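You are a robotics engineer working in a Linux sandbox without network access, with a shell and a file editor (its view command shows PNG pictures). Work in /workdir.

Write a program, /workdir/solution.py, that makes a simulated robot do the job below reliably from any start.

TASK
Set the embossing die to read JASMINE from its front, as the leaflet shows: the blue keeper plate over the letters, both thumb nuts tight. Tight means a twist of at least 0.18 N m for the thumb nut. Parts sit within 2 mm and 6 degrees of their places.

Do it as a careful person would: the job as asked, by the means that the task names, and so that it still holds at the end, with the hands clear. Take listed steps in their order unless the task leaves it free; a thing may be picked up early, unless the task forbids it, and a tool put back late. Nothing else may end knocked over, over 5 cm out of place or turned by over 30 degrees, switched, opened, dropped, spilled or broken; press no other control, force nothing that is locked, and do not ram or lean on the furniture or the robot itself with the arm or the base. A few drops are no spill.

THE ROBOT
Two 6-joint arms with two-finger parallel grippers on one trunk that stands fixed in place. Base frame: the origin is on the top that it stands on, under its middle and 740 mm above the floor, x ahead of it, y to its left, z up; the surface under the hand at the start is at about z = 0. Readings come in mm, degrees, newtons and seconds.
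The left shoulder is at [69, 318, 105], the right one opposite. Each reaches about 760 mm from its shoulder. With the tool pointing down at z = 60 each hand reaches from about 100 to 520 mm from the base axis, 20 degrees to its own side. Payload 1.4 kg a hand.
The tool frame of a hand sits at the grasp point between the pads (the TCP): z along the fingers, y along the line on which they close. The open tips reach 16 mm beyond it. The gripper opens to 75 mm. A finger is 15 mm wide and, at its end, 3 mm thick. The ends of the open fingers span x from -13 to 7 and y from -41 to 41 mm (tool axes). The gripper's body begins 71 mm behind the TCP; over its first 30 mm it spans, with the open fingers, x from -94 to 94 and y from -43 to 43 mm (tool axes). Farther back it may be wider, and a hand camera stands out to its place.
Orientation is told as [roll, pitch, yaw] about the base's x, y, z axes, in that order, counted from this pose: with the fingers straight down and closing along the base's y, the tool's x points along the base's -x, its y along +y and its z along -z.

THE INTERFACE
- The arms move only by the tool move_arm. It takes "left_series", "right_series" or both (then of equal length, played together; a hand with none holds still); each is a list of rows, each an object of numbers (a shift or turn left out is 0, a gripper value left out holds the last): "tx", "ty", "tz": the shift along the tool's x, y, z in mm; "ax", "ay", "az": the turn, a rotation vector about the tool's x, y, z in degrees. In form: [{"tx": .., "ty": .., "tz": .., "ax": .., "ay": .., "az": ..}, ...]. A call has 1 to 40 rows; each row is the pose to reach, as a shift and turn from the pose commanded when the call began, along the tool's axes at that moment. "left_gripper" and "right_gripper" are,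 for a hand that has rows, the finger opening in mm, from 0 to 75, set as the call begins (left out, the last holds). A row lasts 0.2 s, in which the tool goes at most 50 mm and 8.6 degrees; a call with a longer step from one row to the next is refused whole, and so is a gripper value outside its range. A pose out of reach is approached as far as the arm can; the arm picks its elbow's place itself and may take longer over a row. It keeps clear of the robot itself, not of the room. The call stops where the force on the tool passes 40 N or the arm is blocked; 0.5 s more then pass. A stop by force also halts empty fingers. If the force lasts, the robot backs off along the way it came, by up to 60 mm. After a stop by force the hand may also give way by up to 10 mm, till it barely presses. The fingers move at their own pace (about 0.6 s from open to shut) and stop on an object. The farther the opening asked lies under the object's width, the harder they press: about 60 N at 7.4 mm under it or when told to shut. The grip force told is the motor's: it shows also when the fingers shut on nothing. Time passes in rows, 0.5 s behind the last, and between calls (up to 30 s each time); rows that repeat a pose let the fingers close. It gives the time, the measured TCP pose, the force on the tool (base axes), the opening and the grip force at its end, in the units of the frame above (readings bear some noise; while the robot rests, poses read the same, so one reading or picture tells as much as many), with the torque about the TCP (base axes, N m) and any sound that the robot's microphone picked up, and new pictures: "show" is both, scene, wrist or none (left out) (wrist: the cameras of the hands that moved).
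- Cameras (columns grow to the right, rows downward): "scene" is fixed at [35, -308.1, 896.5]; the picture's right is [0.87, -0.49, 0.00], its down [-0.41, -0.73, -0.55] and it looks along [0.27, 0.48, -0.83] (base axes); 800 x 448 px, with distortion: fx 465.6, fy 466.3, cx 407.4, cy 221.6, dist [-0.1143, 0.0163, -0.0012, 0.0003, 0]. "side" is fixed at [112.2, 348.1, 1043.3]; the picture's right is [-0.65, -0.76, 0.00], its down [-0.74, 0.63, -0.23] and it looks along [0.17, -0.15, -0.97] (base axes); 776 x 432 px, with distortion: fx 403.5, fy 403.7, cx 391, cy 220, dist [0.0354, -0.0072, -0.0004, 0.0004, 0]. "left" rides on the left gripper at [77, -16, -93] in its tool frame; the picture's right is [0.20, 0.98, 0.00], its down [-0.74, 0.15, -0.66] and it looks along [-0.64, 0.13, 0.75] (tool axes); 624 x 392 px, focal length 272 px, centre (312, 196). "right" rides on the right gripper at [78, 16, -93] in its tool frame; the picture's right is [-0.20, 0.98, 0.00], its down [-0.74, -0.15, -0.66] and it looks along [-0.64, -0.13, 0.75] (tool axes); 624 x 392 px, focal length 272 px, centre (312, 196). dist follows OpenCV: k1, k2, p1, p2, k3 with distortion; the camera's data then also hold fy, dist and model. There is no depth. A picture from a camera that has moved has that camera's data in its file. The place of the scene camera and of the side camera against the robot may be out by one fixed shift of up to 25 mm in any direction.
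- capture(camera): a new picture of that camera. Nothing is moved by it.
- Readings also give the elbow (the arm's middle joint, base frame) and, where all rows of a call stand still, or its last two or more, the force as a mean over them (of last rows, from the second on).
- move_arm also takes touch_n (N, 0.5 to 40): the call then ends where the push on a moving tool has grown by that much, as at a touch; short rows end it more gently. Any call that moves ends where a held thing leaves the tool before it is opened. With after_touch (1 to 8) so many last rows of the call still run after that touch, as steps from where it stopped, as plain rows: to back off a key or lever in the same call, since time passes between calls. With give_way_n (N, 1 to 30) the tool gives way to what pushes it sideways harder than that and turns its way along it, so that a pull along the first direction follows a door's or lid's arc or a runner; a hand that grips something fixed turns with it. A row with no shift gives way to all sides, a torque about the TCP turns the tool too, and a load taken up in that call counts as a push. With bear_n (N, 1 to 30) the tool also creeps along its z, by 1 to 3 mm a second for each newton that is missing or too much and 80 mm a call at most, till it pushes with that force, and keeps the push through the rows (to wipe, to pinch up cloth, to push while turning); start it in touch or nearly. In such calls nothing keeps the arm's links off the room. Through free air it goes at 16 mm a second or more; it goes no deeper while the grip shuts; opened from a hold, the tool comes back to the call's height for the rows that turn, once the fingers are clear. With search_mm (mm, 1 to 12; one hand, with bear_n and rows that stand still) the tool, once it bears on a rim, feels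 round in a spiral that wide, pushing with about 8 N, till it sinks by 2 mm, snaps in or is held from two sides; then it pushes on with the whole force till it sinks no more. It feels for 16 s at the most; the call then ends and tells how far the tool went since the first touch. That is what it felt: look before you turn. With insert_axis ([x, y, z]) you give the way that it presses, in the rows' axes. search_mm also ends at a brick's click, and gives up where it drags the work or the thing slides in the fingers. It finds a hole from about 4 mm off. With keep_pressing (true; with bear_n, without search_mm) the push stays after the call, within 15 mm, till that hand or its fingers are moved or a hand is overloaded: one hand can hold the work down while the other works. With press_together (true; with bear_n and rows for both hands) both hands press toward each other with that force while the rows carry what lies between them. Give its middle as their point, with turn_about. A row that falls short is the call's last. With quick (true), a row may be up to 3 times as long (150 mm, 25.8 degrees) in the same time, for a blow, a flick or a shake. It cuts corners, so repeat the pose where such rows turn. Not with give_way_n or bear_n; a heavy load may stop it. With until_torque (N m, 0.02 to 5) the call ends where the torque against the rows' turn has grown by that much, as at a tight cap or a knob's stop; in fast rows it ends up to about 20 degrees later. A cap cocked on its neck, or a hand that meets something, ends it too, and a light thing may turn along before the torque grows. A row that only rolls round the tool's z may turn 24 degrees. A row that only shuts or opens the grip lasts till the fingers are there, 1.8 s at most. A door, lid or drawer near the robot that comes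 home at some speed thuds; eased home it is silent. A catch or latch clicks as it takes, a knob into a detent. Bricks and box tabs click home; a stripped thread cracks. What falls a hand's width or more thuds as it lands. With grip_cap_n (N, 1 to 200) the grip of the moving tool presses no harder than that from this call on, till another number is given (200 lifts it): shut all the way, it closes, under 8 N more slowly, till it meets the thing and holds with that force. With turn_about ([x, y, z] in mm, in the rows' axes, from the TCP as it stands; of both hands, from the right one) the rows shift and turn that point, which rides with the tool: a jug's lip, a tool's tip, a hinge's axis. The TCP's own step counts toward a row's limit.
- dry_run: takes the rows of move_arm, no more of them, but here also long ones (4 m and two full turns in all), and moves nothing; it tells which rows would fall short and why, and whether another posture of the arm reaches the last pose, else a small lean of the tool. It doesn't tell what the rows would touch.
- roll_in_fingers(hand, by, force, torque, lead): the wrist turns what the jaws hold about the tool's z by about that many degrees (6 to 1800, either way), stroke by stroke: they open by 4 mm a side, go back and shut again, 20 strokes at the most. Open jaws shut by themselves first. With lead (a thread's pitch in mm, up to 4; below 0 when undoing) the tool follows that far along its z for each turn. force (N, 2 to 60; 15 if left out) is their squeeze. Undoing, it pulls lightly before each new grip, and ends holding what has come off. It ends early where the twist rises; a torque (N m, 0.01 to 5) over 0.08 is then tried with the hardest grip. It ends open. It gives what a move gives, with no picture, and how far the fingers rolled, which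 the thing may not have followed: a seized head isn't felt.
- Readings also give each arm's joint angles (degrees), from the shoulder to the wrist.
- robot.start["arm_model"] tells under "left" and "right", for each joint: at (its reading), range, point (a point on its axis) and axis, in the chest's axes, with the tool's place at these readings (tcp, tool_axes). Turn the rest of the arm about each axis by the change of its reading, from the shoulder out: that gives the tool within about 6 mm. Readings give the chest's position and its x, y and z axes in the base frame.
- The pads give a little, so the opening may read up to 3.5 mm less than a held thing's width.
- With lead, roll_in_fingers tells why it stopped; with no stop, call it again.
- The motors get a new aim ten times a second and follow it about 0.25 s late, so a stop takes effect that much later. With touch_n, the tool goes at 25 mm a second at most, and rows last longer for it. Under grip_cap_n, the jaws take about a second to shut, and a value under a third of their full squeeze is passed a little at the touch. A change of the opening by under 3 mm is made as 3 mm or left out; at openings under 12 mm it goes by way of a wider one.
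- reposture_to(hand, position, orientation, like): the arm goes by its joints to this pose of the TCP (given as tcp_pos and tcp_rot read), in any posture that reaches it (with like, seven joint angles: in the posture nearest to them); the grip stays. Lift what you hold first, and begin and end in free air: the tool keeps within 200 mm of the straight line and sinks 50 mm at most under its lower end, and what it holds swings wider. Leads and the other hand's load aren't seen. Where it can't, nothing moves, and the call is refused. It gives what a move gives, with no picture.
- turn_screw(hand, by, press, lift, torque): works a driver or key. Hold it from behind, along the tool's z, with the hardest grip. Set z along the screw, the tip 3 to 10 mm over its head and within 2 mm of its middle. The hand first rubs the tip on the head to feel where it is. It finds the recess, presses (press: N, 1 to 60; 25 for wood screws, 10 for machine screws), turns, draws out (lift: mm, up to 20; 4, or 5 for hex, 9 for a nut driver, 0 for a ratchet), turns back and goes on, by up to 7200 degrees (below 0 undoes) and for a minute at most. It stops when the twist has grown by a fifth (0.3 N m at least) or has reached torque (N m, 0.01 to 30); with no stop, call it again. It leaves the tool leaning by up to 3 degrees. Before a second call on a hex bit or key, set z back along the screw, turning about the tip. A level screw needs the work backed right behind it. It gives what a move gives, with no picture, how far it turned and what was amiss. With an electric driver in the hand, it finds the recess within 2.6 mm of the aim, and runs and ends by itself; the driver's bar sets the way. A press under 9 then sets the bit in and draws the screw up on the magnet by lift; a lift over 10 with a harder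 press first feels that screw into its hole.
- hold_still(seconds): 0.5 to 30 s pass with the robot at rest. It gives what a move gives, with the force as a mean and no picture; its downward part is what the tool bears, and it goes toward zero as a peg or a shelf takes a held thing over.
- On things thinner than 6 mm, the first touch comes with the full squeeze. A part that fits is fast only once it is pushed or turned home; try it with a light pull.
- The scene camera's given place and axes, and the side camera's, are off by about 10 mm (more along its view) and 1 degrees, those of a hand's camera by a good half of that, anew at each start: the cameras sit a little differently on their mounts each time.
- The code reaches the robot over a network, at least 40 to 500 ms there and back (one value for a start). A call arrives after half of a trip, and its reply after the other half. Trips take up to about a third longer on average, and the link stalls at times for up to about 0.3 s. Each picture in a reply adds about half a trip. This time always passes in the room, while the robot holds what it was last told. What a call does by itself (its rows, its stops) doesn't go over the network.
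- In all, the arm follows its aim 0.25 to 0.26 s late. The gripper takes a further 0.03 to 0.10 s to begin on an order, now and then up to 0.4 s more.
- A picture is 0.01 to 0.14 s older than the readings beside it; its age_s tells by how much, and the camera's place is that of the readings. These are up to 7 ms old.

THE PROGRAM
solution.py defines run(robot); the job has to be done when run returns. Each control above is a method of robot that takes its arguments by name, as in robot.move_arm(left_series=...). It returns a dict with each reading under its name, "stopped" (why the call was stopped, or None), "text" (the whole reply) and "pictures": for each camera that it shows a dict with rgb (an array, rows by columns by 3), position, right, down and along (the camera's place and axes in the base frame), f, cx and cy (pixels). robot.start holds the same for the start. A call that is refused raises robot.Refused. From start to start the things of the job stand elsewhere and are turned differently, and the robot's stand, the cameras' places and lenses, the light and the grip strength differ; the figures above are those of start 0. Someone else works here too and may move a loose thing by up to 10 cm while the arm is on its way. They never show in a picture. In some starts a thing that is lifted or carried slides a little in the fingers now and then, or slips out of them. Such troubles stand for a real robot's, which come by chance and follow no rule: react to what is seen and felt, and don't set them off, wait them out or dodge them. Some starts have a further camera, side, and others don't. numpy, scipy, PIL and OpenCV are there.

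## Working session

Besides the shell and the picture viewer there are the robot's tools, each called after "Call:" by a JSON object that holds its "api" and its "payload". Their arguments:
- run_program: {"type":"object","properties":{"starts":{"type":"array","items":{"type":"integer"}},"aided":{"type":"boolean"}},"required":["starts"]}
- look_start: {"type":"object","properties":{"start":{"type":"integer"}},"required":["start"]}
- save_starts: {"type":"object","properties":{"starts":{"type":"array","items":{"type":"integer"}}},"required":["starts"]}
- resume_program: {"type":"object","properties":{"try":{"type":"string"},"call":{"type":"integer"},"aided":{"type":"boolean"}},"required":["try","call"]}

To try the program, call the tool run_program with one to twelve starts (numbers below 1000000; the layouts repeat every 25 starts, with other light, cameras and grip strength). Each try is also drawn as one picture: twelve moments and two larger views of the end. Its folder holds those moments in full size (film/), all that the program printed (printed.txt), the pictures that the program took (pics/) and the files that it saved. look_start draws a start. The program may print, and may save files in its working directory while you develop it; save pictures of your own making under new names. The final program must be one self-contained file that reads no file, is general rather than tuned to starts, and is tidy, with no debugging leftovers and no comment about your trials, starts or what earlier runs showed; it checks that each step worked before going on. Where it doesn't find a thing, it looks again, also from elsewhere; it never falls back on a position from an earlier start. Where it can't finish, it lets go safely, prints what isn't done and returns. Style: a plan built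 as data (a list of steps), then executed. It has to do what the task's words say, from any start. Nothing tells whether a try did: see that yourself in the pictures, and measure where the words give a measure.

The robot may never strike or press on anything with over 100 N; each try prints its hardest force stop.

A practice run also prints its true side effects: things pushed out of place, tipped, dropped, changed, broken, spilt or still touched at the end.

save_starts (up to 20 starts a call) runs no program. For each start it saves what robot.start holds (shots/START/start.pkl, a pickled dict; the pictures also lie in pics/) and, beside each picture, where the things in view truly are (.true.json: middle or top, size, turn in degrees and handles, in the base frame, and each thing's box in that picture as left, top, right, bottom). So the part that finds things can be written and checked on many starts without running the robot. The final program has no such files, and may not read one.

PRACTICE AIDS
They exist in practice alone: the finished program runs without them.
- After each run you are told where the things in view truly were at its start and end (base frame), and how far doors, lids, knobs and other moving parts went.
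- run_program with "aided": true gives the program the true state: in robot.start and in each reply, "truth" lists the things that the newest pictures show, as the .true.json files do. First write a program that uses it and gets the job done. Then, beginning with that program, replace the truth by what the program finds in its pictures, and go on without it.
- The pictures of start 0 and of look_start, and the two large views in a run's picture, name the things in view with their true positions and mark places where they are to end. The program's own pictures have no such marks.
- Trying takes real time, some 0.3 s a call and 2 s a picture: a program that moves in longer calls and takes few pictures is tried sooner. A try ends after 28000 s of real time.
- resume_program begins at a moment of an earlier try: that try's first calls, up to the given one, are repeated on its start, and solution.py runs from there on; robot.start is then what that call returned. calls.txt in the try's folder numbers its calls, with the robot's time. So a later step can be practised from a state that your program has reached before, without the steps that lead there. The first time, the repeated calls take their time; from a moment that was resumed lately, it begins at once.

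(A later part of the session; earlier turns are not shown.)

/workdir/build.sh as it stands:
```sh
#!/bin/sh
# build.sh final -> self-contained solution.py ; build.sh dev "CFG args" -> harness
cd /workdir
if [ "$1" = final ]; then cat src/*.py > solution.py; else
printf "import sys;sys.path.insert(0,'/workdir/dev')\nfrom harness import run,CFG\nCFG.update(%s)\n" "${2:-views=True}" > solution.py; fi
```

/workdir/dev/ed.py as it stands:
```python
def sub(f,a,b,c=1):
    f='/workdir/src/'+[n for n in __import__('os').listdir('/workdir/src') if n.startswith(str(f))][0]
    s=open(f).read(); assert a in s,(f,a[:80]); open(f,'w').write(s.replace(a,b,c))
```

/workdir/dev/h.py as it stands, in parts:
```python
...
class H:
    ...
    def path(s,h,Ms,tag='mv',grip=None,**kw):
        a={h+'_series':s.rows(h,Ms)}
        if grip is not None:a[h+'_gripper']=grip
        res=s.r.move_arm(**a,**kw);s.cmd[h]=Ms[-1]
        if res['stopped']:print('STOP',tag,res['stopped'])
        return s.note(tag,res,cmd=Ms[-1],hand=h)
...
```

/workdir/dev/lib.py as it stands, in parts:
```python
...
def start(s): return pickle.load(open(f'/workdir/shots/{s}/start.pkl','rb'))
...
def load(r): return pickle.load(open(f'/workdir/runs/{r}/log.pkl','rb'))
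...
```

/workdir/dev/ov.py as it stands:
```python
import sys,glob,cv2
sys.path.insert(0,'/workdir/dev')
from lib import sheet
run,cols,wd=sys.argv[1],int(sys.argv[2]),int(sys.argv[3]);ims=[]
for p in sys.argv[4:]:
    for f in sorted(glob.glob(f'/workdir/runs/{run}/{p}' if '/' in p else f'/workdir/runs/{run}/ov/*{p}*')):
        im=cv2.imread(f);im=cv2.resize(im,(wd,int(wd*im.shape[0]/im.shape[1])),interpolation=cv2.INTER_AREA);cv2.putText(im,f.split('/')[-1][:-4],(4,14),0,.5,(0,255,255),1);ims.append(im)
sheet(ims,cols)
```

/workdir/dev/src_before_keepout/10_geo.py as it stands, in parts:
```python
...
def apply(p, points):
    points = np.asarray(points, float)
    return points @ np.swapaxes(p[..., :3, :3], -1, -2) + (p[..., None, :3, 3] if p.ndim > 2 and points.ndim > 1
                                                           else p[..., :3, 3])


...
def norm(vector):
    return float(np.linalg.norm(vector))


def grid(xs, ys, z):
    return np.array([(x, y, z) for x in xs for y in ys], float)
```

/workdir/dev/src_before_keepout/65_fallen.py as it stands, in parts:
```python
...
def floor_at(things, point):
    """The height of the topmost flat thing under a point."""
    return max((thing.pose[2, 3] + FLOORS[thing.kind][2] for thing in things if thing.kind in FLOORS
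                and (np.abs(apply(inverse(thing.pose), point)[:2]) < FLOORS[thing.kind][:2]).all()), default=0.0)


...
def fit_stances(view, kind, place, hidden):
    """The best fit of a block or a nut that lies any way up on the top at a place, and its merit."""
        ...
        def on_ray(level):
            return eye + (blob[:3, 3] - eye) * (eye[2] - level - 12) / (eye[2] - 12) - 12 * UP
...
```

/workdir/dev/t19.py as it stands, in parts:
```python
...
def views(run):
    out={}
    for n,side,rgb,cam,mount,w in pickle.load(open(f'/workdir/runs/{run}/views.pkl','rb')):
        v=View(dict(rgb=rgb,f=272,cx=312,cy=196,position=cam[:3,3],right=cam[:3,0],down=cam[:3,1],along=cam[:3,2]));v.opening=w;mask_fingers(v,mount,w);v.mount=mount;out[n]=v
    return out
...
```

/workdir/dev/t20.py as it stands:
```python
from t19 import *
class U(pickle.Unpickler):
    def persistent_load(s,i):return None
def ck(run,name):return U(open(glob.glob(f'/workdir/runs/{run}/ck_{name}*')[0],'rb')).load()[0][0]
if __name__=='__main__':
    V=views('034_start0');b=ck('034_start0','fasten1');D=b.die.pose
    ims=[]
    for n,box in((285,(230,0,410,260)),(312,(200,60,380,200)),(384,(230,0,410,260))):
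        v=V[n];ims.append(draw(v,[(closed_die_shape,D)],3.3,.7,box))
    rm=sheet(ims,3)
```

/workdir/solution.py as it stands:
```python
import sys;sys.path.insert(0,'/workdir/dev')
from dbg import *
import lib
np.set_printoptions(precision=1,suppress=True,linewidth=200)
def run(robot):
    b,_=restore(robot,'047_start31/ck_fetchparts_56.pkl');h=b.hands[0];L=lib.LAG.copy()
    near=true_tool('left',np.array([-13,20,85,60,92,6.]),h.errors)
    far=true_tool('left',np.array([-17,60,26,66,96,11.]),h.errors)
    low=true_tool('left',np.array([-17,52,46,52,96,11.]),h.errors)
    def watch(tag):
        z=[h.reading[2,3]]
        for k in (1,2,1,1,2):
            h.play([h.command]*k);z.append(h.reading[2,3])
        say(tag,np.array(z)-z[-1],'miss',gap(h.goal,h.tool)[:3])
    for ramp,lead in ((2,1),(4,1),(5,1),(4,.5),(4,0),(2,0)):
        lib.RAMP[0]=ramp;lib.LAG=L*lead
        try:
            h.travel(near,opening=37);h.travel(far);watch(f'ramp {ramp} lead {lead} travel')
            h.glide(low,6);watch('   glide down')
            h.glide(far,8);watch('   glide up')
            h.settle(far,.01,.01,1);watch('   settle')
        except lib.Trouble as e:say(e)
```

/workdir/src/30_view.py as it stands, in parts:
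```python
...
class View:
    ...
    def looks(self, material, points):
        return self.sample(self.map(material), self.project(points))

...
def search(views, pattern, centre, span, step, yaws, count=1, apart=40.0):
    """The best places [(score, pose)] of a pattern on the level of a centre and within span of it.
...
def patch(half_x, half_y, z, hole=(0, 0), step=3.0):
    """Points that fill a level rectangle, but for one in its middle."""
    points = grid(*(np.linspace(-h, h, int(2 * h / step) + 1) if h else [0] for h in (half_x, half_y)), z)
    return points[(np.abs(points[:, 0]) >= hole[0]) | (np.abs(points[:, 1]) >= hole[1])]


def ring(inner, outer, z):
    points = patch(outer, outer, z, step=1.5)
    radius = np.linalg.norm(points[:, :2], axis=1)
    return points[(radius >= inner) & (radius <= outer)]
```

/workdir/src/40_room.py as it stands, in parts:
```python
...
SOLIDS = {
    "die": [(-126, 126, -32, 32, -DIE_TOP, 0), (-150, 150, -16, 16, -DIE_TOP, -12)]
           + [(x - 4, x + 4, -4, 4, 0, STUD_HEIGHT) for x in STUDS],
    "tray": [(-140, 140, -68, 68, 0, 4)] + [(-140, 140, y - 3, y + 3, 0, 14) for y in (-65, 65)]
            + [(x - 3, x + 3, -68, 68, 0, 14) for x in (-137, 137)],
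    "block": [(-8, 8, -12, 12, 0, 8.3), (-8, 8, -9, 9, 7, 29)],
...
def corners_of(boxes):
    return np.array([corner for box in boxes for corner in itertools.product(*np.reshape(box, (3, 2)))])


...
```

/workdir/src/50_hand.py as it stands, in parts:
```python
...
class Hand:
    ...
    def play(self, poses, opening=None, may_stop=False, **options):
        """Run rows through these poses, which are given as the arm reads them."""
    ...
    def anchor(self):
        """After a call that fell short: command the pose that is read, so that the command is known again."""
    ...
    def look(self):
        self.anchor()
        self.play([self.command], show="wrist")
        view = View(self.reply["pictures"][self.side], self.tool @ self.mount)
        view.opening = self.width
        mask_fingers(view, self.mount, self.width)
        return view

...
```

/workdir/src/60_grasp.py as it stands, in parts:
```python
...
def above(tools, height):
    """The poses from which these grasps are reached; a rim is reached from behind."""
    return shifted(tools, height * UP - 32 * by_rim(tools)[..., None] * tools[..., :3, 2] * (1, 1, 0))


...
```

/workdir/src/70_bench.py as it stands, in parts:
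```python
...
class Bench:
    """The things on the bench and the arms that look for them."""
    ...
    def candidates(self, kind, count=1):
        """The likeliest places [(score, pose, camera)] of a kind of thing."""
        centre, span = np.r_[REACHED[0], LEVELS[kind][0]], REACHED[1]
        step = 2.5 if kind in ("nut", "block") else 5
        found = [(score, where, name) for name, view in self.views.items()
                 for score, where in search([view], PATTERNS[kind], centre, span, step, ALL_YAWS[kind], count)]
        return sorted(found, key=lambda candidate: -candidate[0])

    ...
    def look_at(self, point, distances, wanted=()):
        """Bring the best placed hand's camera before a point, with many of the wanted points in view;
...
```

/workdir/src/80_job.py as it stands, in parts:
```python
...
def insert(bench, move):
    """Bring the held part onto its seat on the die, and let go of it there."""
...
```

View /workdir/dev/m.png

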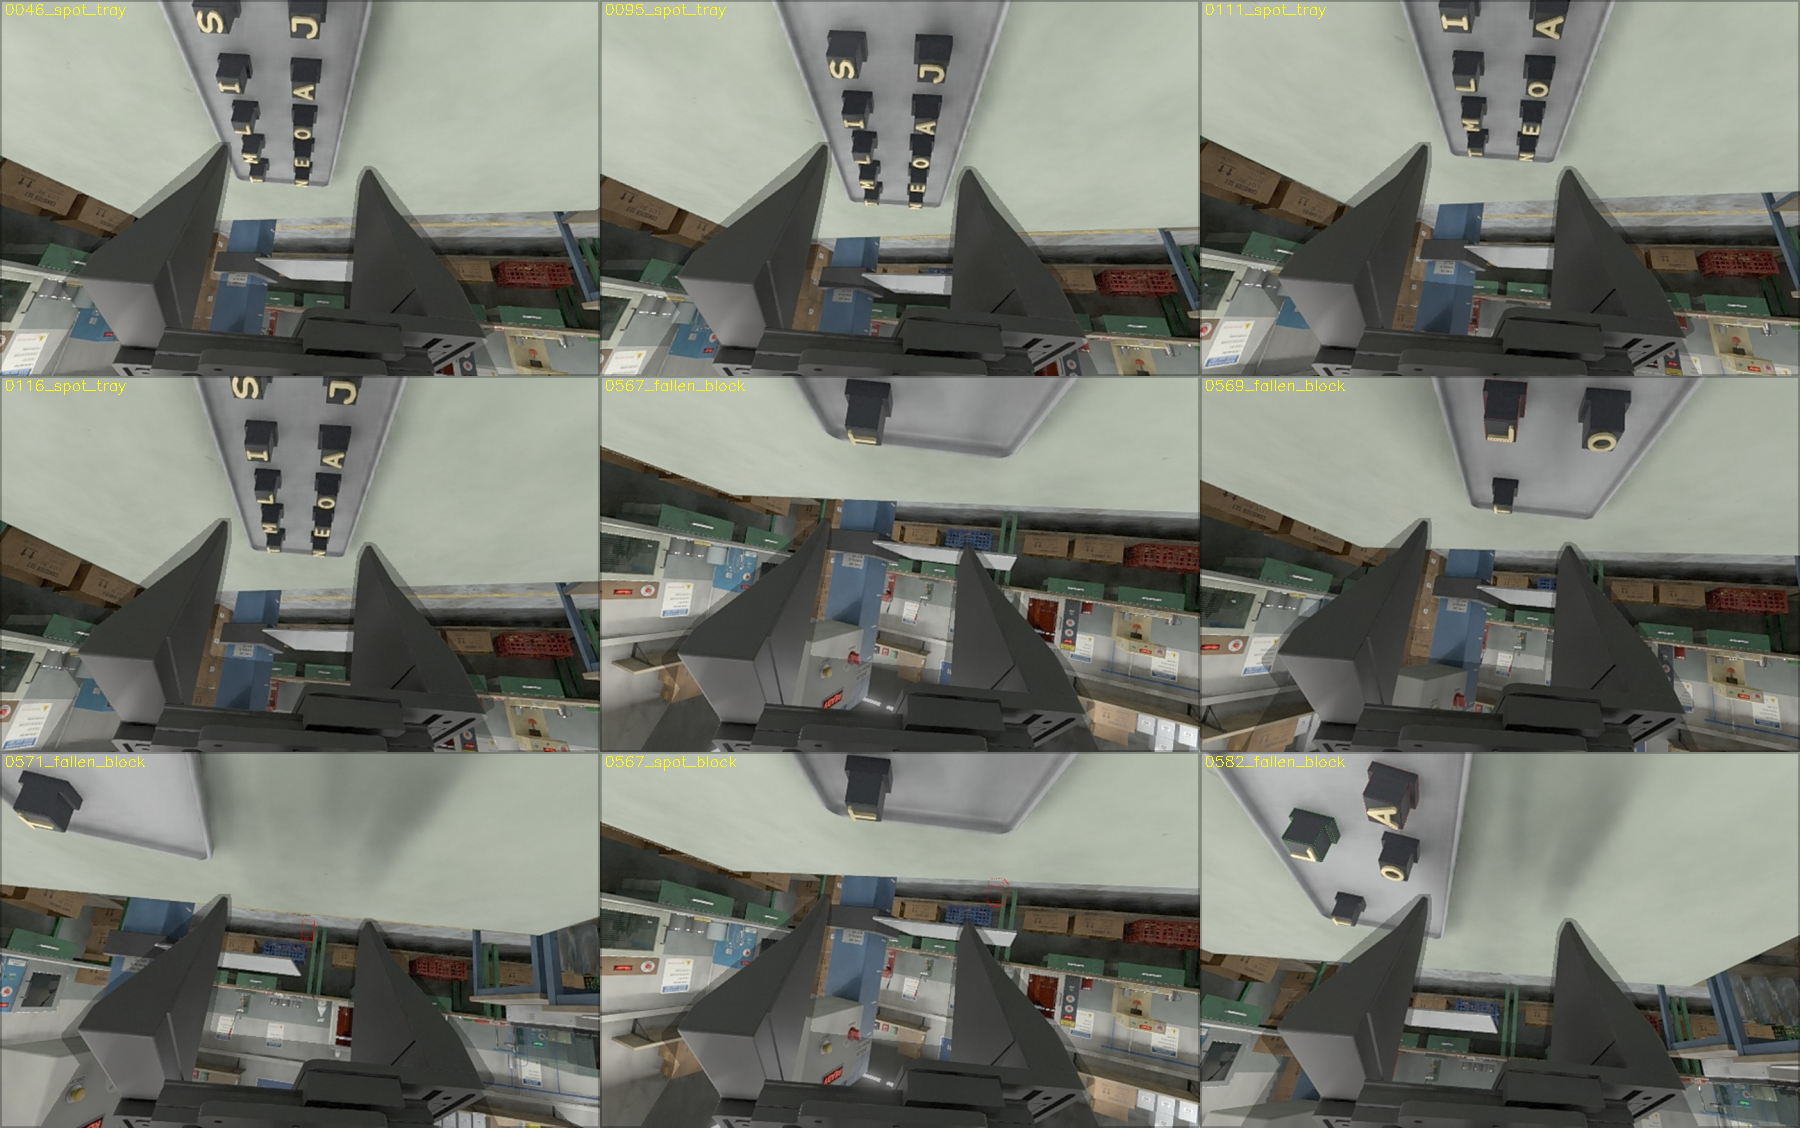

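```bash
cd /workdir; sed -n 1,80p src/30_view.py; cat src/65_fallen.py | sed -n 1,62p
```

```text
# ---------------------------------------------------------------- pictures

def ramp(values, low, high):
    return np.clip((values - low) / (high - low), 0, 1).astype(np.float32)


class View:
    """A picture with its camera, and maps that tell how much each pixel looks like each material.
    Its softened copy has glare as a fourth colour."""

    def __init__(self, picture, camera=None):
        self.rgb = np.asarray(picture["rgb"], np.float32)
        self.focal = np.array([picture["f"], picture.get("fy", picture["f"])], float)
        self.centre = np.array([picture["cx"], picture["cy"]], float) - 0.5
        self.dist = np.resize(np.r_[np.ravel(picture.get("dist", [])), np.zeros(5)], 5)
        told = pose(picture["position"], np.array([picture[k] for k in ("right", "down", "along")]).T)
        self.camera = told if camera is None else camera
        self.clear = np.ones(self.rgb.shape[:2], np.float32)
        self.soft = cv2.GaussianBlur(np.dstack([self.rgb, 100 * ramp(self.rgb[..., 0], 232, 255)]), (0, 0), 0.7)
        self.maps = {}

    def pixels(self, points):
        """Pixels of points that are given in the camera's own axes."""
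        depth = np.maximum(points[..., 2], 1e-3)
        x, y = points[..., 0] / depth, points[..., 1] / depth
        if self.dist.any():
            k1, k2, p1, p2, k3 = self.dist
            r = np.minimum(x * x + y * y, 2.0)
            gain = 1 + r * (k1 + r * (k2 + r * k3))
            x, y = x * gain + 2 * p1 * x * y + p2 * (r + 2 * x * x), y * gain + p1 * (r + 2 * y * y) + 2 * p2 * x * y
        return np.clip(np.stack([x, y], -1) * self.focal + self.centre, -1e4, 1e4)

    def project(self, points):
        return self.pixels(apply(inverse(self.camera), points))

    def strike(self, pixels):
        """Leave out the part of the picture that these pixels span."""
        cv2.fillConvexPoly(self.clear, cv2.convexHull(np.rint(pixels).astype(np.int32)), 0)
        self.maps = {}

    @staticmethod
    def sample(image, pixels):
        pixels = np.asarray(pixels, np.float32)
        table = pixels if pixels.ndim == 3 else pixels.reshape(1, -1, 2)
        values = cv2.remap(image, table, None, cv2.INTER_LINEAR)
        return values if pixels.ndim == 3 else values[0]

    def looks(self, material, points):
        return self.sample(self.map(material), self.project(points))

    def map(self, material):
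        if not self.maps:
            self.sort_colours()
        return self.clear if material == "clear" else self.maps[material]

    def sort_colours(self):
        """Colours count against that of the green top, which cancels the camera's cast."""
        log = cv2.GaussianBlur(np.log(self.soft + 10), (0, 0), 0.6)
        red, blue, light = log[..., 0] - log[..., 1], log[..., 2] - log[..., 1], log[..., 1]
        green = -(red + blue) / 2
        lit = (light > np.percentile(light, 35)) & (np.abs(red - blue) < 0.25) & (green < 0.2)
        top = lit & (green > np.percentile(green[lit], 90) - 0.035)
        red, blue, light = red - np.median(red[top]), blue - np.median(blue[top]), light - np.median(light[top])
        table = 1 - ramp(np.hypot(red, blue), 0.045, 0.11)
        yellow = ramp(red - blue, 0.06, 0.2) * ramp(light, -1.8, -1.3)
        brightest = cv2.dilate(np.where(yellow > 0.5, np.minimum(light, -0.1), -2).astype(np.float32), np.ones((9, 9)))
        glare = self.soft[..., 3] / 100 * ramp(light, 0.05, 0.15)
        thin = ramp(cv2.morphologyEx(light, cv2.MORPH_TOPHAT, np.ones((13, 13))), 0.2, 0.45)
        plain = (1 - table) * (1 - ramp(np.hypot(red - 0.09, blue - 0.12), 0.14, 0.25))
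        maps = {"table": table,
                "grey": plain * ramp(blue - red, -0.04, 0.0) * ramp(light, -1.25, -0.85),
                "paper": plain * ramp(red - blue, -0.03, 0.02) * ramp(light, -0.6, -0.25) - 0.35,
                "blue": ramp(blue - red, 0.35, 0.7),
                "brass": np.maximum(glare, ramp(-blue, 0.3, 0.6) * ramp(-red - 0.45 * blue, -0.25, -0.1) * ramp(red, 0, 0.1)),
                "red": ramp(red + np.minimum(blue, 0), 0.2, 0.45),
                "dark": 1 - ramp(light, -1.15, -0.6),
                "ink": np.maximum(yellow * ramp(light - brightest, -0.7, -0.2), glare * thin)}
        self.maps = {name: (values * self.clear).astype(np.float32) for name, values in maps.items()}


# ---------------------------------------------------------------- parts that have fallen

FLOORS = {"tray": (140, 68, 4.0), "die": (*DIE_HALF, 0.0), "plate": (*PLATE_HALF, PLATE_TOP)}  # half sizes and top
SWING = (-40, -34, -26, -15, 0, 15, 26, 34, 40, 45)  # the tilts at which the hand works close to the bench top


def floor_at(things, point):
    """The height of the topmost flat thing under a point."""
    return max((thing.pose[2, 3] + FLOORS[thing.kind][2] for thing in things if thing.kind in FLOORS
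                and (np.abs(apply(inverse(thing.pose), point)[:2]) < FLOORS[thing.kind][:2]).all()), default=0.0)


def ink_shown(view, where):
    """How much of a letter shows at the head of a block."""
    points = np.vstack([patch(6, 7, z, step=1.0) for z in (27.5, 29.5)])
    points = points[~behind_boxes(points, apply(inverse(where), view.camera[:3, 3]), BLOCK_BOXES)]
    return min(1.0, np.sqrt(view.looks("ink", apply(where, points)).sum()) / 4) if len(points) else 0.0


def fit_stances(view, kind, place, hidden):
    """The best fit of a block or a nut that lies any way up on the top at a place, and its merit."""
    shape, shifts = block_shape() if kind == "block" else nut_shape, grid(*[np.arange(-12, 13, 1.5)] * 2, 0)
    fits = []
    for turn, height, _ in STANCES[kind]:
        guesses = []
        for yaw in range(0, 360 if 0 < norm(turn) < 180 else {"block": 180, "nut": 1}[kind], 15):
            where = lying(kind, rot(yaw * UP) @ rot(turn), place + height * UP)
            samples = placed(shape(apply(inverse(where), view.camera[:3, 3]), view), where)
            strengths = edge_strength(view, samples, shifts)
            guesses.append((strengths.max(), shifted(where, shifts[np.argmax(strengths)])))
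        fits += [fit([view], shape, where, (6, 6, 2, 4, 4, 8), (5, 4, 3, 2, 2), hidden, 1.0)
                 for _, where in sorted(guesses, key=lambda guess: -guess[0])[:4]]
    merits = [found.merit() + (25 * ink_shown(view, found.pose) if kind == "block" else 0) for found in fits]
    return fits[np.argmax(merits)], max(merits)


def fit_fallen(view, thing, others, near, span, hidden):
    """The plausible fits, best first, of a part that may lie anyhow within span of a place."""
    if thing.kind == "plate":
        guesses = [where @ pose((x, 0, 0)) for z in (0, 16, 32) for x in (0, -20, 20) for _, where in
                   search([view], PATTERNS["plate"], np.r_[near[:2], z], span, 2.5, np.arange(0, 180, 4))]
        found = max((fit([view], plate_shape, guess, (15, 15, 10, 8, 5, 4), (14, 10, 8, 7, 5, 3.5, 2.5, 2), hidden, 1.5)
                     for guess in guesses), key=Fit.merit)
        return [found] if found.share > 0.55 and found.count > 120 else []
    view = copy.deepcopy(view)
    for other in others:
        if other.kind == thing.kind:
            view.strike(view.project(apply(other.pose, corners_of(SOLIDS[other.kind]))))
        for x in POCKETS if (other.kind, thing.kind) == ("die", "block") else ():
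            view.strike(view.project(apply(other.pose, grid((x - 9, x + 9), (-13, 13), 0))))
    eye, fits = view.camera[:3, 3], []
    for score, blob in search([view], PATTERNS[f"fallen {thing.kind}"], np.r_[near[:2], 12], span, 2, [0], 4, 25):
        def on_ray(level):
            return eye + (blob[:3, 3] - eye) * (eye[2] - level - 12) / (eye[2] - 12) - 12 * UP
        fits += [fit_stances(view, thing.kind, on_ray(level), hidden) for level in
                 {floor_at(others, on_ray(z)) for z in (0, DIE_TOP)} if score > 0.15]
    return [found for found, _ in sorted(fits, key=lambda pair: -pair[1]) if found.share > 0.55 and found.count > 30
            and all(other.distance(apply(found.pose, MIDDLES[thing.kind] * UP)) > 2 for other in others)]


def nearest_twin(thing, where):
    """Of the poses that look just like this one: the nearest to the thing's own."""
```

```bash
cd /workdir; grep -n -B7 -A9 "trouble" runs/047_start32/out.txt | cut -c1-200; grep -n "strokes" runs/047_start32/out.txt; cd dev; python3 t55.py '04[7]' | tail -22 | cut -c1-200
```

```text
334-[585|1604s] play 11 None None w 28.3 34.4 [0.08 0.07 0.11] [-3.8 -2.   0.4] 
335-[589|1614s] play 2 24.0 None w 28.2 34.4 [0.03 0.16 0.02] [2.5 0.4 1.1] 
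336-[590|1618s] play 11 None None w 28.2 34.3 [-0.06  0.07  0.01] [-1.7 -0.7  0.4] 
337-[594|1628s] play 2 24.0 None w 28.4 34.7 [-0.02 -0.14 -0.02] [-2.8 -1.3  0.1] 
338-[595|1633s] play 11 None None w 28.3 34.0 [0.11 0.01 0.13] [-1.6 -1.4  0.8] 
339-[598|1637s] die r [ 1.68  1.84  1.02 -0.12  0.18 -0.19] 0.76 156
340-[598|1637s] nut height 0.8920478640066207 0.84 0.86 0.23 0.14 0.14 [([626.0, -40.0, 42.0], -57.0, 0), ([414.0, -40.0, 41.0], -173.0, 0)]
341:[598|1637s] trouble with 'fasten nut 2': the right arm cannot reach that far
342-[599|1639s] strokes right 55 45
343-[601|1643s] die r [-0.31 -0.44 -0.3   0.26 -0.02  0.16] 0.76 127
344-[601|1643s] nut height 0.09910976185051013 0.75 0.21 0.18 0.16 0.16 [([626.0, -40.0, 42.0], -57.0, 0), ([414.0, -40.0, 41.0], -173.0, 0)]
345-[604|1649s] play 2 0 None w 27.8 59.3 [-0.1  -0.08 -0.05] [-0.7 -0.7  0.7] 
346-[605|1654s] play 16 None None w 27.8 59.1 [-0.05 -0.03  0.11] [-2.1 -2.4 -0.3] 
347-[609|1663s] play 2 24.0 None w 28.4 34.7 [0.   0.   0.01] [-1.1 -1.8  0.3] 
348-[610|1668s] play 9 None None w 28.4 35.0 [-0.01  0.05  0.08] [-2.5 -1.8  0. ] 
349-[613|1673s] play 2 24.0 None w 27.8 34.2 [-0.04 -0.03 -0.04] [2.3 1.3 1.2] 
350-[614|1678s] play 9 None None w 27.8 34.3 [ 0.02 -0.02  0.09] [-1.8 -1.4 -0.1] 
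204:[313|802s] strokes right 190 10
260:[407|1132s] strokes right 60 45
342:[599|1639s] strokes right 55 45
('let', 0) 21 ahead/across [-2.42  0.31] sd [2.92 0.44] tries [21]
('let', 20) 9 ahead/across [-3.03  0.29] sd [1.52 0.27] tries [7 2]
('let', 33) 6 ahead/across [-1.98  0.47] sd [2.78 0.28] tries [5 0 0 0 0 0 0 0 0 0 0 0 1]
('nut', 0) 6 ahead/across [ 0.06 -0.9 ] sd [1.5  2.17] tries [5 0 0 0 1]
('nut', 20) 1 ahead/across [-2.55  1.97] sd [0. 0.] tries [1]
('nut', 33) 3 ahead/across [ 1.29 -0.06] sd [3.8  1.17] tries [3]
('pla', 0) 3 ahead/across [3.49 0.04] sd [3.99 0.82] tries [2 1]
('pla', 20) 2 ahead/across [-1.78 -0.1 ] sd [1.88 0.06] tries [2]
```

```bash
cd /workdir; sed -n 424,466p runs/047_start31/out.txt | cut -c1-230 | grep -v "rub\|sink"; rm -f dev/m.png; python3 dev/ov.py 047_start31 2 800 0655_die 0662_die 0682_die 0774_die; ls runs/047_start31/ov | grep "06[5-8].*die\|077.*die" | tr '\n' ' '
```

```text
[644|1313s] move nut left cost 1.9 tilt 0 final
[646|1320s] spot l nut 20 [-0.43 -0.61 -2.05 -1.15  1.1   0.01] 0.96 74 [177.  90.   0.] 0 [([167.0, 97.0, 9.0], -159.0, 0), ([77.0, 85.0, 9.0], -138.0, 0)]
[649|1326s] again [-0.12 -0.51  0.93  0.08 -0.06 -0.  ] 0.75 57
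[650|1328s] play 2 0 None w 27.7 51.6 [ 0.04 -0.02 -0.03] [-0.7  0.9 -0.4] 
[653|1335s] held [ 0.32  0.02  0.18  0.01 -0.12  0.  ] 0.7/31 0.7/32 0.7/34 0.7/34 0.7/34 0.7/33 0.8/38 [([385.0, 299.0, 84.0], -87.0, 2), ([77.0, 85.0, 9.0], -138.0, 0)]
[653|1335s] die l [ 0.07  0.58 -0.39 -0.31  0.54  0.03] 0.88 520
[656|1341s] held [ 0.01  0.02 -0.04  0.01  0.09  0.  ] 0.7/32 0.8/35 0.7/34 0.8/39 0.7/30 0.7/33 0.8/39 [([386.0, 301.0, 65.0], -87.0, 2), ([77.0, 85.0, 9.0], -138.0, 0)]
[656|1341s] die l [ 0.29  0.89 -0.75 -0.27  0.5   0.05] 0.84 444
[656|1341s] aimed [-0.74 -0.25 23.8  -0.03  0.29 -0.01] 1 -77 nut [([386.0, 301.0, 65.0], -87.0, 2), ([77.0, 85.0, 9.0], -138.0, 0)]
[659|1353s] work_in False [ 0.74  0.2  18.01  0.22  0.08 -0.11]
[662|1356s] held [ 0.03 -0.   -0.04  0.    0.04 -0.  ] 0.7/31 0.8/36 0.7/34 0.8/38 0.7/31 0.7/33 0.8/38 [([387.0, 304.0, 66.0], -87.0, 2), ([77.0, 85.0, 9.0], -138.0, 0)]
[662|1356s] die l [ 0.1   0.46 -0.9  -0.25  0.48  0.02] 0.83 431
[662|1356s] aimed [ 0.69  0.35 24.44  0.1  -0.19 -0.17] 1 -77 nut [([387.0, 304.0, 66.0], -87.0, 2), ([77.0, 85.0, 9.0], -138.0, 0)]
[665|1367s] work_in False [ 0.65 -0.17 18.19  0.35  0.21 -0.02]
[670|1377s] held [ 0.03  0.   -0.05  0.    0.04 -0.  ] 0.7/32 0.7/33 0.7/34 0.8/39 0.7/34 0.7/34 0.8/39 [([387.0, 299.0, 65.0], -87.0, 1), ([77.0, 85.0, 9.0], -138.0, 0)]
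[670|1377s] die l [ 0.25  0.18 -0.61 -0.35  0.58  0.04] 0.85 446
[670|1377s] aimed [ 0.23  0.09 23.19 -0.07 -0.19 -0.02] 1 -77 nut [([387.0, 299.0, 65.0], -87.0, 1), ([77.0, 85.0, 9.0], -138.0, 0)]
[673|1388s] work_in False [ 0.36  0.17 18.09  0.21 -0.13 -0.02]
[676|1392s] held [ 0.03 -0.   -0.05 -0.    0.   -0.  ] 0.7/30 0.7/32 0.7/34 0.8/38 0.7/34 0.7/34 0.8/38 [([388.0, 301.0, 64.0], -87.0, 2), ([77.0, 85.0, 9.0], -138.0, 0)]
[676|1392s] die l [ 0.04 -0.07 -0.83 -0.27  0.55 -0.02] 0.83 430
[676|1392s] aimed [ 0.01 -0.1  21.99 -0.12  0.55  0.19] 1 -77 nut [([388.0, 301.0, 64.0], -87.0, 2), ([77.0, 85.0, 9.0], -138.0, 0)]
[679|1403s] work_in False [ 0.98 -0.73 18.2   0.12  0.02 -0.28]
[682|1407s] held [ 0.    0.   -0.08  0.   -0.01 -0.  ] 0.7/31 0.7/33 0.7/34 0.8/39 0.7/34 0.7/34 0.8/39 [([386.0, 300.0, 64.0], -87.0, 1), ([77.0, 85.0, 9.0], -138.0, 0)]
[682|1407s] die l [ 0.09  0.33 -0.88 -0.31  0.49  0.05] 0.84 439
[682|1407s] aimed [ 0.53 -0.97 22.59  0.01 -0.01 -0.08] 1 -77 nut [([386.0, 300.0, 64.0], -87.0, 1), ([77.0, 85.0, 9.0], -138.0, 0)]
[685|1416s] work_in True [-0.22 -0.77  8.91  0.13 -0.08 -0.05]
[687|1420s] strokes left 235 0
[689|1425s] die l [-0.    0.57  0.3  -0.51  0.1  -0.24] 0.85 252
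0653_die.jpg 0656_die.jpg 0662_die.jpg 0670_die.jpg 0676_die.jpg 0682_die.jpg 0689_die.jpg 0772_die.jpg 0776_die.jpg 
```

```bash
cd /workdir; cp -r src dev/src_before_swing; python3 - <<'E'
import sys;sys.path.insert(0,'dev')
from ed import sub
sub('50','''RAMP = [2]
''','''STRETCHED = 60.0  # with the elbow bent less than this, the arm swings for long after a move
''')
sub('50','''np.ones(RAMP[0]))''','''np.ones(5 if postures[:, 2].min() < STRETCHED else 2))''')
sub('50','''    def look(self):
        self.anchor()
        self.play([self.command], show="wrist")
''','''    def look(self):
        """A view from the hand's camera, taken at rest."""
        self.anchor()
        if self.joints[2] < STRETCHED:
            self.play([self.command] * 6)
        for _ in range(4):
            before = self.reading
            self.play([self.command], show="wrist")
            if norm(gap(before, self.reading)[:3]) < 1.5:
                break
''')
sub('50','''                if reply["stopped"] and not may_stop:
''','''                if reply["stopped"] and "blocked" not in reply["stopped"] and not may_stop:
''')
sub('50','''    def leeway(self, joints):
        """How many degrees each posture keeps from the ends of the joints' ranges and from a straight elbow."""
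        limits = JOINT_LIMITS + np.array([0, 0, 17, 0, 8, 0])[:, None] * (1, 0) - np.eye(6)[4][:, None] * (0, 8)
''','''    @staticmethod
    def leeway(joints, elbow=19):
        """How many degrees each posture keeps from the ends of the joints' ranges and from a straight elbow."""
        limits = JOINT_LIMITS.copy()
        limits[2, 0], limits[4] = elbow, limits[4] + (8, -8)
''')
sub('50','''self.leeway(postures[1:]).min() < -1.5''','''self.leeway(postures[1:], elbow=15).min() < -1.5''')
sub('70','''        starts, farthest = grid([0], (0, -2.5, 2.5) if thing.kind == "plate" else [0], 0), 6
        if thing.fallen:
            spread, farthest = np.array([3, 3, 2, 2, 2, 2]), 11
''','''        starts = grid([0], (0, -2.5, 2.5), 0) if thing.kind == "plate" else np.outer((0, -4, 4, -8, 8), UP)
        if thing.fallen:
            spread = np.array([3, 3, 2, 2, 2, 2])
''')
sub('70','''norm(gap(where, found.pose)[:3]) < farthest else None''','''norm(gap(where, found.pose)[:3]) < 11 else None''')
sub('80','''    for stage in range(2):
        tool = above(where @ move.grasp, 1.5''','''    for stage in range(3):
        tool = above(where @ move.grasp, 1.5''')
sub('80','''for x, z, pitch in ((0, 0, 0), (-4, 0, 0), (4, 0, 0), (0, 4, 0), (0, 0, -10), (0, 0, 10))), key=Fit.merit)''',
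'''for x, z, pitch in SLIDES), key=Fit.merit)''')
sub('80','''RUB = 1.5
''','''RUB = 1.5
SLIDES = [(x, z, 0) for x in (0, -5, 5) for z in (0, 5)] + [(0, 0, -10), (0, 0, 10)]  # shifts and pitch in the fingers
''')
sub('35','''("table", 0.55, patch(160, 87, 7, hole=(146, 73))), ("dark", 0.2, patch(105, 40, 20))],''',
'''("table", 0.55, patch(160, 87, 7, hole=(146, 73))), ("dark", 0.2, patch(105, 40, 20)),
             ("clear", -0.55, patch(150, 78, 8))],''')
sub('70','''if score > 0.25 and all(norm(other''','''if score > (0.12 if kind == "tray" else 0.25) and all(norm(other''')
sub('70','''            if not places or places[0][0] < 0.6:
''','''            if not places:
''')
sub('70','''            hand, view = self.look_at(np.r_[lead[:2], 25], distances, places[near] if turn or thing.fallen else ())
''','''            wanted = places[near] if turn or thing.fallen else apply(thing.pose, corners_of(SOLIDS[thing.kind]))
            hand, view = self.look_at(np.r_[lead[:2], 25], distances, wanted)
''')
sub('65','''        fits += [fit_stances(view, thing.kind, on_ray(level), hidden) for level in
                 {floor_at(others, on_ray(z)) for z in (0, DIE_TOP)} if score > 0.15]
''','''        on_bench = view.looks("table", on_ray(0) + ring(24, 60, 0)).mean() > 0.3
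        fits += [fit_stances(view, thing.kind, on_ray(level), hidden) for level in
                 {floor_at(others, on_ray(z)) for z in (0, DIE_TOP)} if score > 0.15 and (level or on_bench)]
''')
E
grep -n "SOLIDS = " -A14 src/40_room.py | cut -c1-170; grep -n "def corners_of" -A4 src/*.py; cd dev; cat > t64.py <<'E'
# tray spot with old/new pattern on all recorded tray views
from t23 import *
import re,sys
np.set_printoptions(precision=1,suppress=True,linewidth=200)
for f in sorted(glob.glob('/workdir/runs/'+sys.argv[1]+'_*/views.pkl')):
    run=f.split('/')[-2];txt=open(f[:-9]+'out.txt').read()
    ms=list(re.finditer(r'^\[(\d+)\|\d+s\] spot (\w) tray.*?\[ *(-?\d+)\. +(-?\d+)\. +0\.\] (-?\d+) ',txt,re.M))
    if not ms:continue
    V=views(run);ref=None;out=[]
    for m in ms:
        v=V[int(m[1])];c=np.array([float(m[3]),float(m[4]),0]);ref=c if ref is None else ref
        o=search([v],PATTERNS['tray'][:-1],(ref+c)/2,150,2.5,np.arange(0,180,4))[0];n=search([v],PATTERNS['tray'],(ref+c)/2,150,2.5,np.arange(0,180,4),2,60)
        out.append(f"{o[0]:.2f}/{norm(o[1][:3,3]-ref):.0f} {n[0][0]:.2f}/{norm(n[0][1][:3,3]-ref):.0f}({n[1][0]:.2f})")
    print(run,' | '.join(out))
E
python3 t64.py '04[3-7]'
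```

```text
3:SOLIDS = {
4-    "die": [(-126, 126, -32, 32, -DIE_TOP, 0), (-150, 150, -16, 16, -DIE_TOP, -12)]
5-           + [(x - 4, x + 4, -4, 4, 0, STUD_HEIGHT) for x in STUDS],
6-    "tray": [(-140, 140, -68, 68, 0, 4)] + [(-140, 140, y - 3, y + 3, 0, 14) for y in (-65, 65)]
7-            + [(x - 3, x + 3, -68, 68, 0, 14) for x in (-137, 137)],
8-    "block": [(-8, 8, -12, 12, 0, 8.3), (-8, 8, -9, 9, 7, 29)],
9-    "rest": [(-91, 91, -7, 7, 0, 14)] + [(x - 6, x + 6, -36, 36, 0, 14) for x in (-85, 85)],
10-    "plate": PLATE_BOXES,
11-    "nut": [(-13.5, 13.5, -13.5, 13.5, 0, NUT_TOP)],
12-    "leaflet": [(-210, 210, 0.49 * z - 64, 127 - 0.2 * z, z, z + 19) for z in range(0, 266, 19)],
13-    "stand": [(-44, 44, -44, 44, 0, 110), (-192, -140, -26, 26, 548, 900)]
14-             + [(-0.35 * z - 14, 53 - 0.35 * z, -26, 26, z, z + 40) for z in range(110, 550, 40)]
15-             + [(24, 96, y - 102, y + 102, 0, 14) for y in (-300, 300)],
16-}
17-# Balls (x, y, z, radius) that cover a finger, y counted outward from its pad, and the rest of the hand.
src/40_room.py:72:def corners_of(boxes):
src/40_room.py-73-    return np.array([corner for box in boxes for corner in itertools.product(*np.reshape(box, (3, 2)))])
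src/40_room.py-74-
src/40_room.py-75-
src/40_room.py-76-def apart(thing, other):
044_start26 0.79/0 0.30/0(0.10)
044_start41 0.65/4 0.24/4(0.14)
044_start52 0.74/0 0.28/2(0.17)
044_start55 0.82/0 0.34/4(0.17)
044_start58 0.64/2 0.24/0(0.16)
044_start69 0.71/0 0.22/0(0.15) | 0.65/14 0.23/14(0.13)
046_start26 0.79/2 0.29/2(0.10)
046_start35 0.66/0 0.24/2(0.14)
046_start41 0.83/0 0.35/2(0.16)
046_start47 0.76/0 0.27/2(0.14)
047_start31 0.68/4 0.23/6(0.13) | 0.67/8 0.22/10(0.13) | 0.69/13 0.23/17(0.13) | 0.76/30 0.21/30(0.14) | 0.59/6 0.23/10(0.11) | 0.68/11 0.24/11(0.14) | 0.58/53 0.11/190(0.11) | 0.69/11 0.25/15(0.14) | 0.61/52 0.13/187(0.06) | 0.57/174 0.07/140(0.06) | 0.69/11 0.25/15(0.15) | 0.60/49 0.10/189(0.05) | 0.70/34 0.21/31(0.13) | 0.63/142 0.08/142(0.07) | 0.69/277 0.14/277(0.07)
047_start32 0.76/2 0.29/2(0.16)
047_start38 0.63/2 0.23/7(0.14)
047_start41 0.83/2 0.34/0(0.16)
047_start42 0.75/0 0.29/0(0.19) | 0.89/1 0.38/1(0.16)
```

```bash
cd /workdir; sed -i 's/(0.12 if kind == "tray" else 0.25)/(0.16 if kind == "tray" else 0.25)/' src/70_bench.py; ls shots | tr '\n' ' '; ls shots/3; cd dev; cat > t65.py <<'E'
from lib import *
import json
class R:pass
out=[]
for d in sorted(glob.glob('/workdir/shots/*/start.pkl'),key=lambda f:int(f.split('/')[-2])):
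    r=R();r.start=pickle.load(open(d,'rb'));b=Bench(r)
    T=[t for f in glob.glob(d[:-9]+'**/*.true.json',recursive=True) for t in (lambda j:j if isinstance(j,list) else j.get('things',[]))(json.load(open(f))) if 'tray' in t['name']]
    c=b.candidates('tray')
    out.append(f"{d.split('/')[-2]}:"+','.join(f"{s:.2f}/{norm(w[:2,3]-T[0]['centre'][:2]):.0f}" for s,w,_ in c))
print(' '.join(out))
E
python3 t65.py 2>&1 | tail -5 | cut -c1-2500
```

```text
0 1 10 11 12 13 14 15 16 17 18 19 2 20 21 22 23 24 26 27 3 30 32 37 4 40 41 42 45 5 51 52 53 55 57 58 6 60 62 65 66 67 7 8 9 pics
start.pkl
                                      ~~~~~~~~^^^^^^^^^^^^^^^^^^^^^^^^^^^^^^^^^^^^^^^^^^^^^^^^^^^^^^^^^^^^^^^^^^
  File "/workdir/dev/t65.py", line 9, in <genexpr>
    out.append(f"{d.split('/')[-2]}:"+','.join(f"{s:.2f}/{norm(w[:2,3]-T[0]['centre'][:2]):.0f}" for s,w,_ in c))
                                                                       ~^^^
IndexError: list index out of range
```

```bash
cd /workdir; ls shots/3/pics; head -c 600 shots/3/pics/*scene.true.json; grep -n "def truth\|true.json" dev/lib.py dev/lay.py | head
```

```text
000_left.json
000_left.png
000_left.true.json
000_right.json
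000_right.png
000_right.true.json
000_scene.json
000_scene.png
000_scene.true.json
000_side.json
000_side.png
000_side.true.json
{"time_s": 0.0, "things": [{"name": "letter j block", "centre": [368.0, 95.0, 19.0], "size": [16.0, 24.0, 30.0], "yaw": 25.0, "tilt": 0, "foot_top_z": [4.0, 34.0], "box": [344, 258, 359, 274]}, {"name": "letter a block", "centre": [325.0, 75.0, 19.0], "size": [16.0, 24.0, 30.0], "yaw": 25.0, "tilt": 0, "foot_top_z": [4.0, 34.0], "box": [341, 283, 357, 299]}, {"name": "letter s block", "centre": [345.0, 146.0, 19.0], "size": [16.0, 24.0, 30.0], "yaw": 25.0, "tilt": 0, "foot_top_z": [4.0, 34.0], "box": [312, 257, 328, 272]}, {"name": "letter m block", "centre": [214.0, 85.0, 19.0], "size": [16.0dev/lib.py:4:def truth(s):
dev/lib.py:6:    for f in glob.glob(f'/workdir/shots/{s}/pics/*.true.json'):
dev/lay.py:5:    v=View(st['pictures'][name]);T=json.load(open(glob.glob(f'/workdir/shots/{s}/pics/*{name}.true.json')[0]))['things'];C=v.camera;H,Wd=v.clear.shape
```

```bash
cd /workdir/dev; cat > t65.py <<'E'
from lib import *
import lib,json
class R:pass
out=[];P=PATTERNS['tray']
for d in sorted(glob.glob('/workdir/shots/*/start.pkl'),key=lambda f:int(f.split('/')[-2])):
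    r=R();r.start=pickle.load(open(d,'rb'));b=Bench(r)
    T=np.mean([t['centre'][:2] for f in glob.glob(d[:-9]+'pics/*.true.json') for t in json.load(open(f))['things'] if 'block' in t['name']],0)
    s=''
    for p in (P[:-1],P):
        PATTERNS['tray']=p;c=b.candidates('tray');s+=' '+','.join(f"{norm(w[:2,3]-T):.0f}" for s,w,_ in c)
    out.append(f"{d.split('/')[-2]}:{s} ({c[0][0]:.2f})")
print(' | '.join(out))
E
python3 t65.py 2>&1 | tail -5 | cut -c1-2500
```

```text
0: 27,16 27,13 (0.37) | 1: 18,33 18,33 (0.36) | 2: 8,13 8,13 (0.38) | 3: 23,6 23,6 (0.40) | 4: 20,65 20,65 (0.39) | 5: 5,16 5,16 (0.40) | 6: 14,29 14,29 (0.40) | 7: 8,44 8,44 (0.41) | 8: 15,25 15,25 (0.40) | 9: 7,40 7,35 (0.40) | 10: 23,50 23,50 (0.40) | 11: 24,75 24,75 (0.40) | 12: 7,27 7,27 (0.39) | 13: 34,9 216,12 (0.25) | 14: 34,28 34,21 (0.31) | 15: 24,14 24,14 (0.40) | 16: 15,30 20,30 (0.34) | 17: 8,23 8,23 (0.40) | 18: 32,33 32,33 (0.39) | 19: 30,25 30,25 (0.39) | 20: 15,30 15,30 (0.38) | 21: 5,45 5,45 (0.37) | 22: 22,42 22,42 (0.39) | 23: 1,39 1,39 (0.39) | 24: 4,20 4,20 (0.39) | 26: 23,3 23,3 (0.37) | 27: 18,15 15,18 (0.36) | 30: 12,21 12,21 (0.41) | 32: 13,11 13,11 (0.41) | 37: 45,9 45,9 (0.39) | 40: 41,20 20,41 (0.35) | 41: 640,652 8,183 (0.27) | 42: 8,18 8,18 (0.40) | 45: 14,19 14,19 (0.40) | 51: 20,34 20,34 (0.37) | 52: 15,29 15,29 (0.38) | 53: 15,16 15,16 (0.40) | 55: 23,10 23,10 (0.40) | 57: 22,13 22,13 (0.41) | 58: 24,20 24,20 (0.40) | 60: 8,18 8,18 (0.40) | 62: 12,22 12,22 (0.39) | 65: 15,46 15,46 (0.39) | 66: 355,646 17,99 (0.30) | 67: 28,42 28,42 (0.40)
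```

```bash
cd /workdir
./build.sh dev "views=True"; cd dev; python3 t18.py 6 2>&1 | tail -4 | cut -c1-250
```

```text
6 | Jl8:1.7 Al8:2.0 Sl8:1.9 Ml30:3.0 Il16:2.1 Nl38:5.9 El30:3.0 pll0:1.8 nul0:1.7 [l235/0] nul0:1.7 [l245/0] 14s
```

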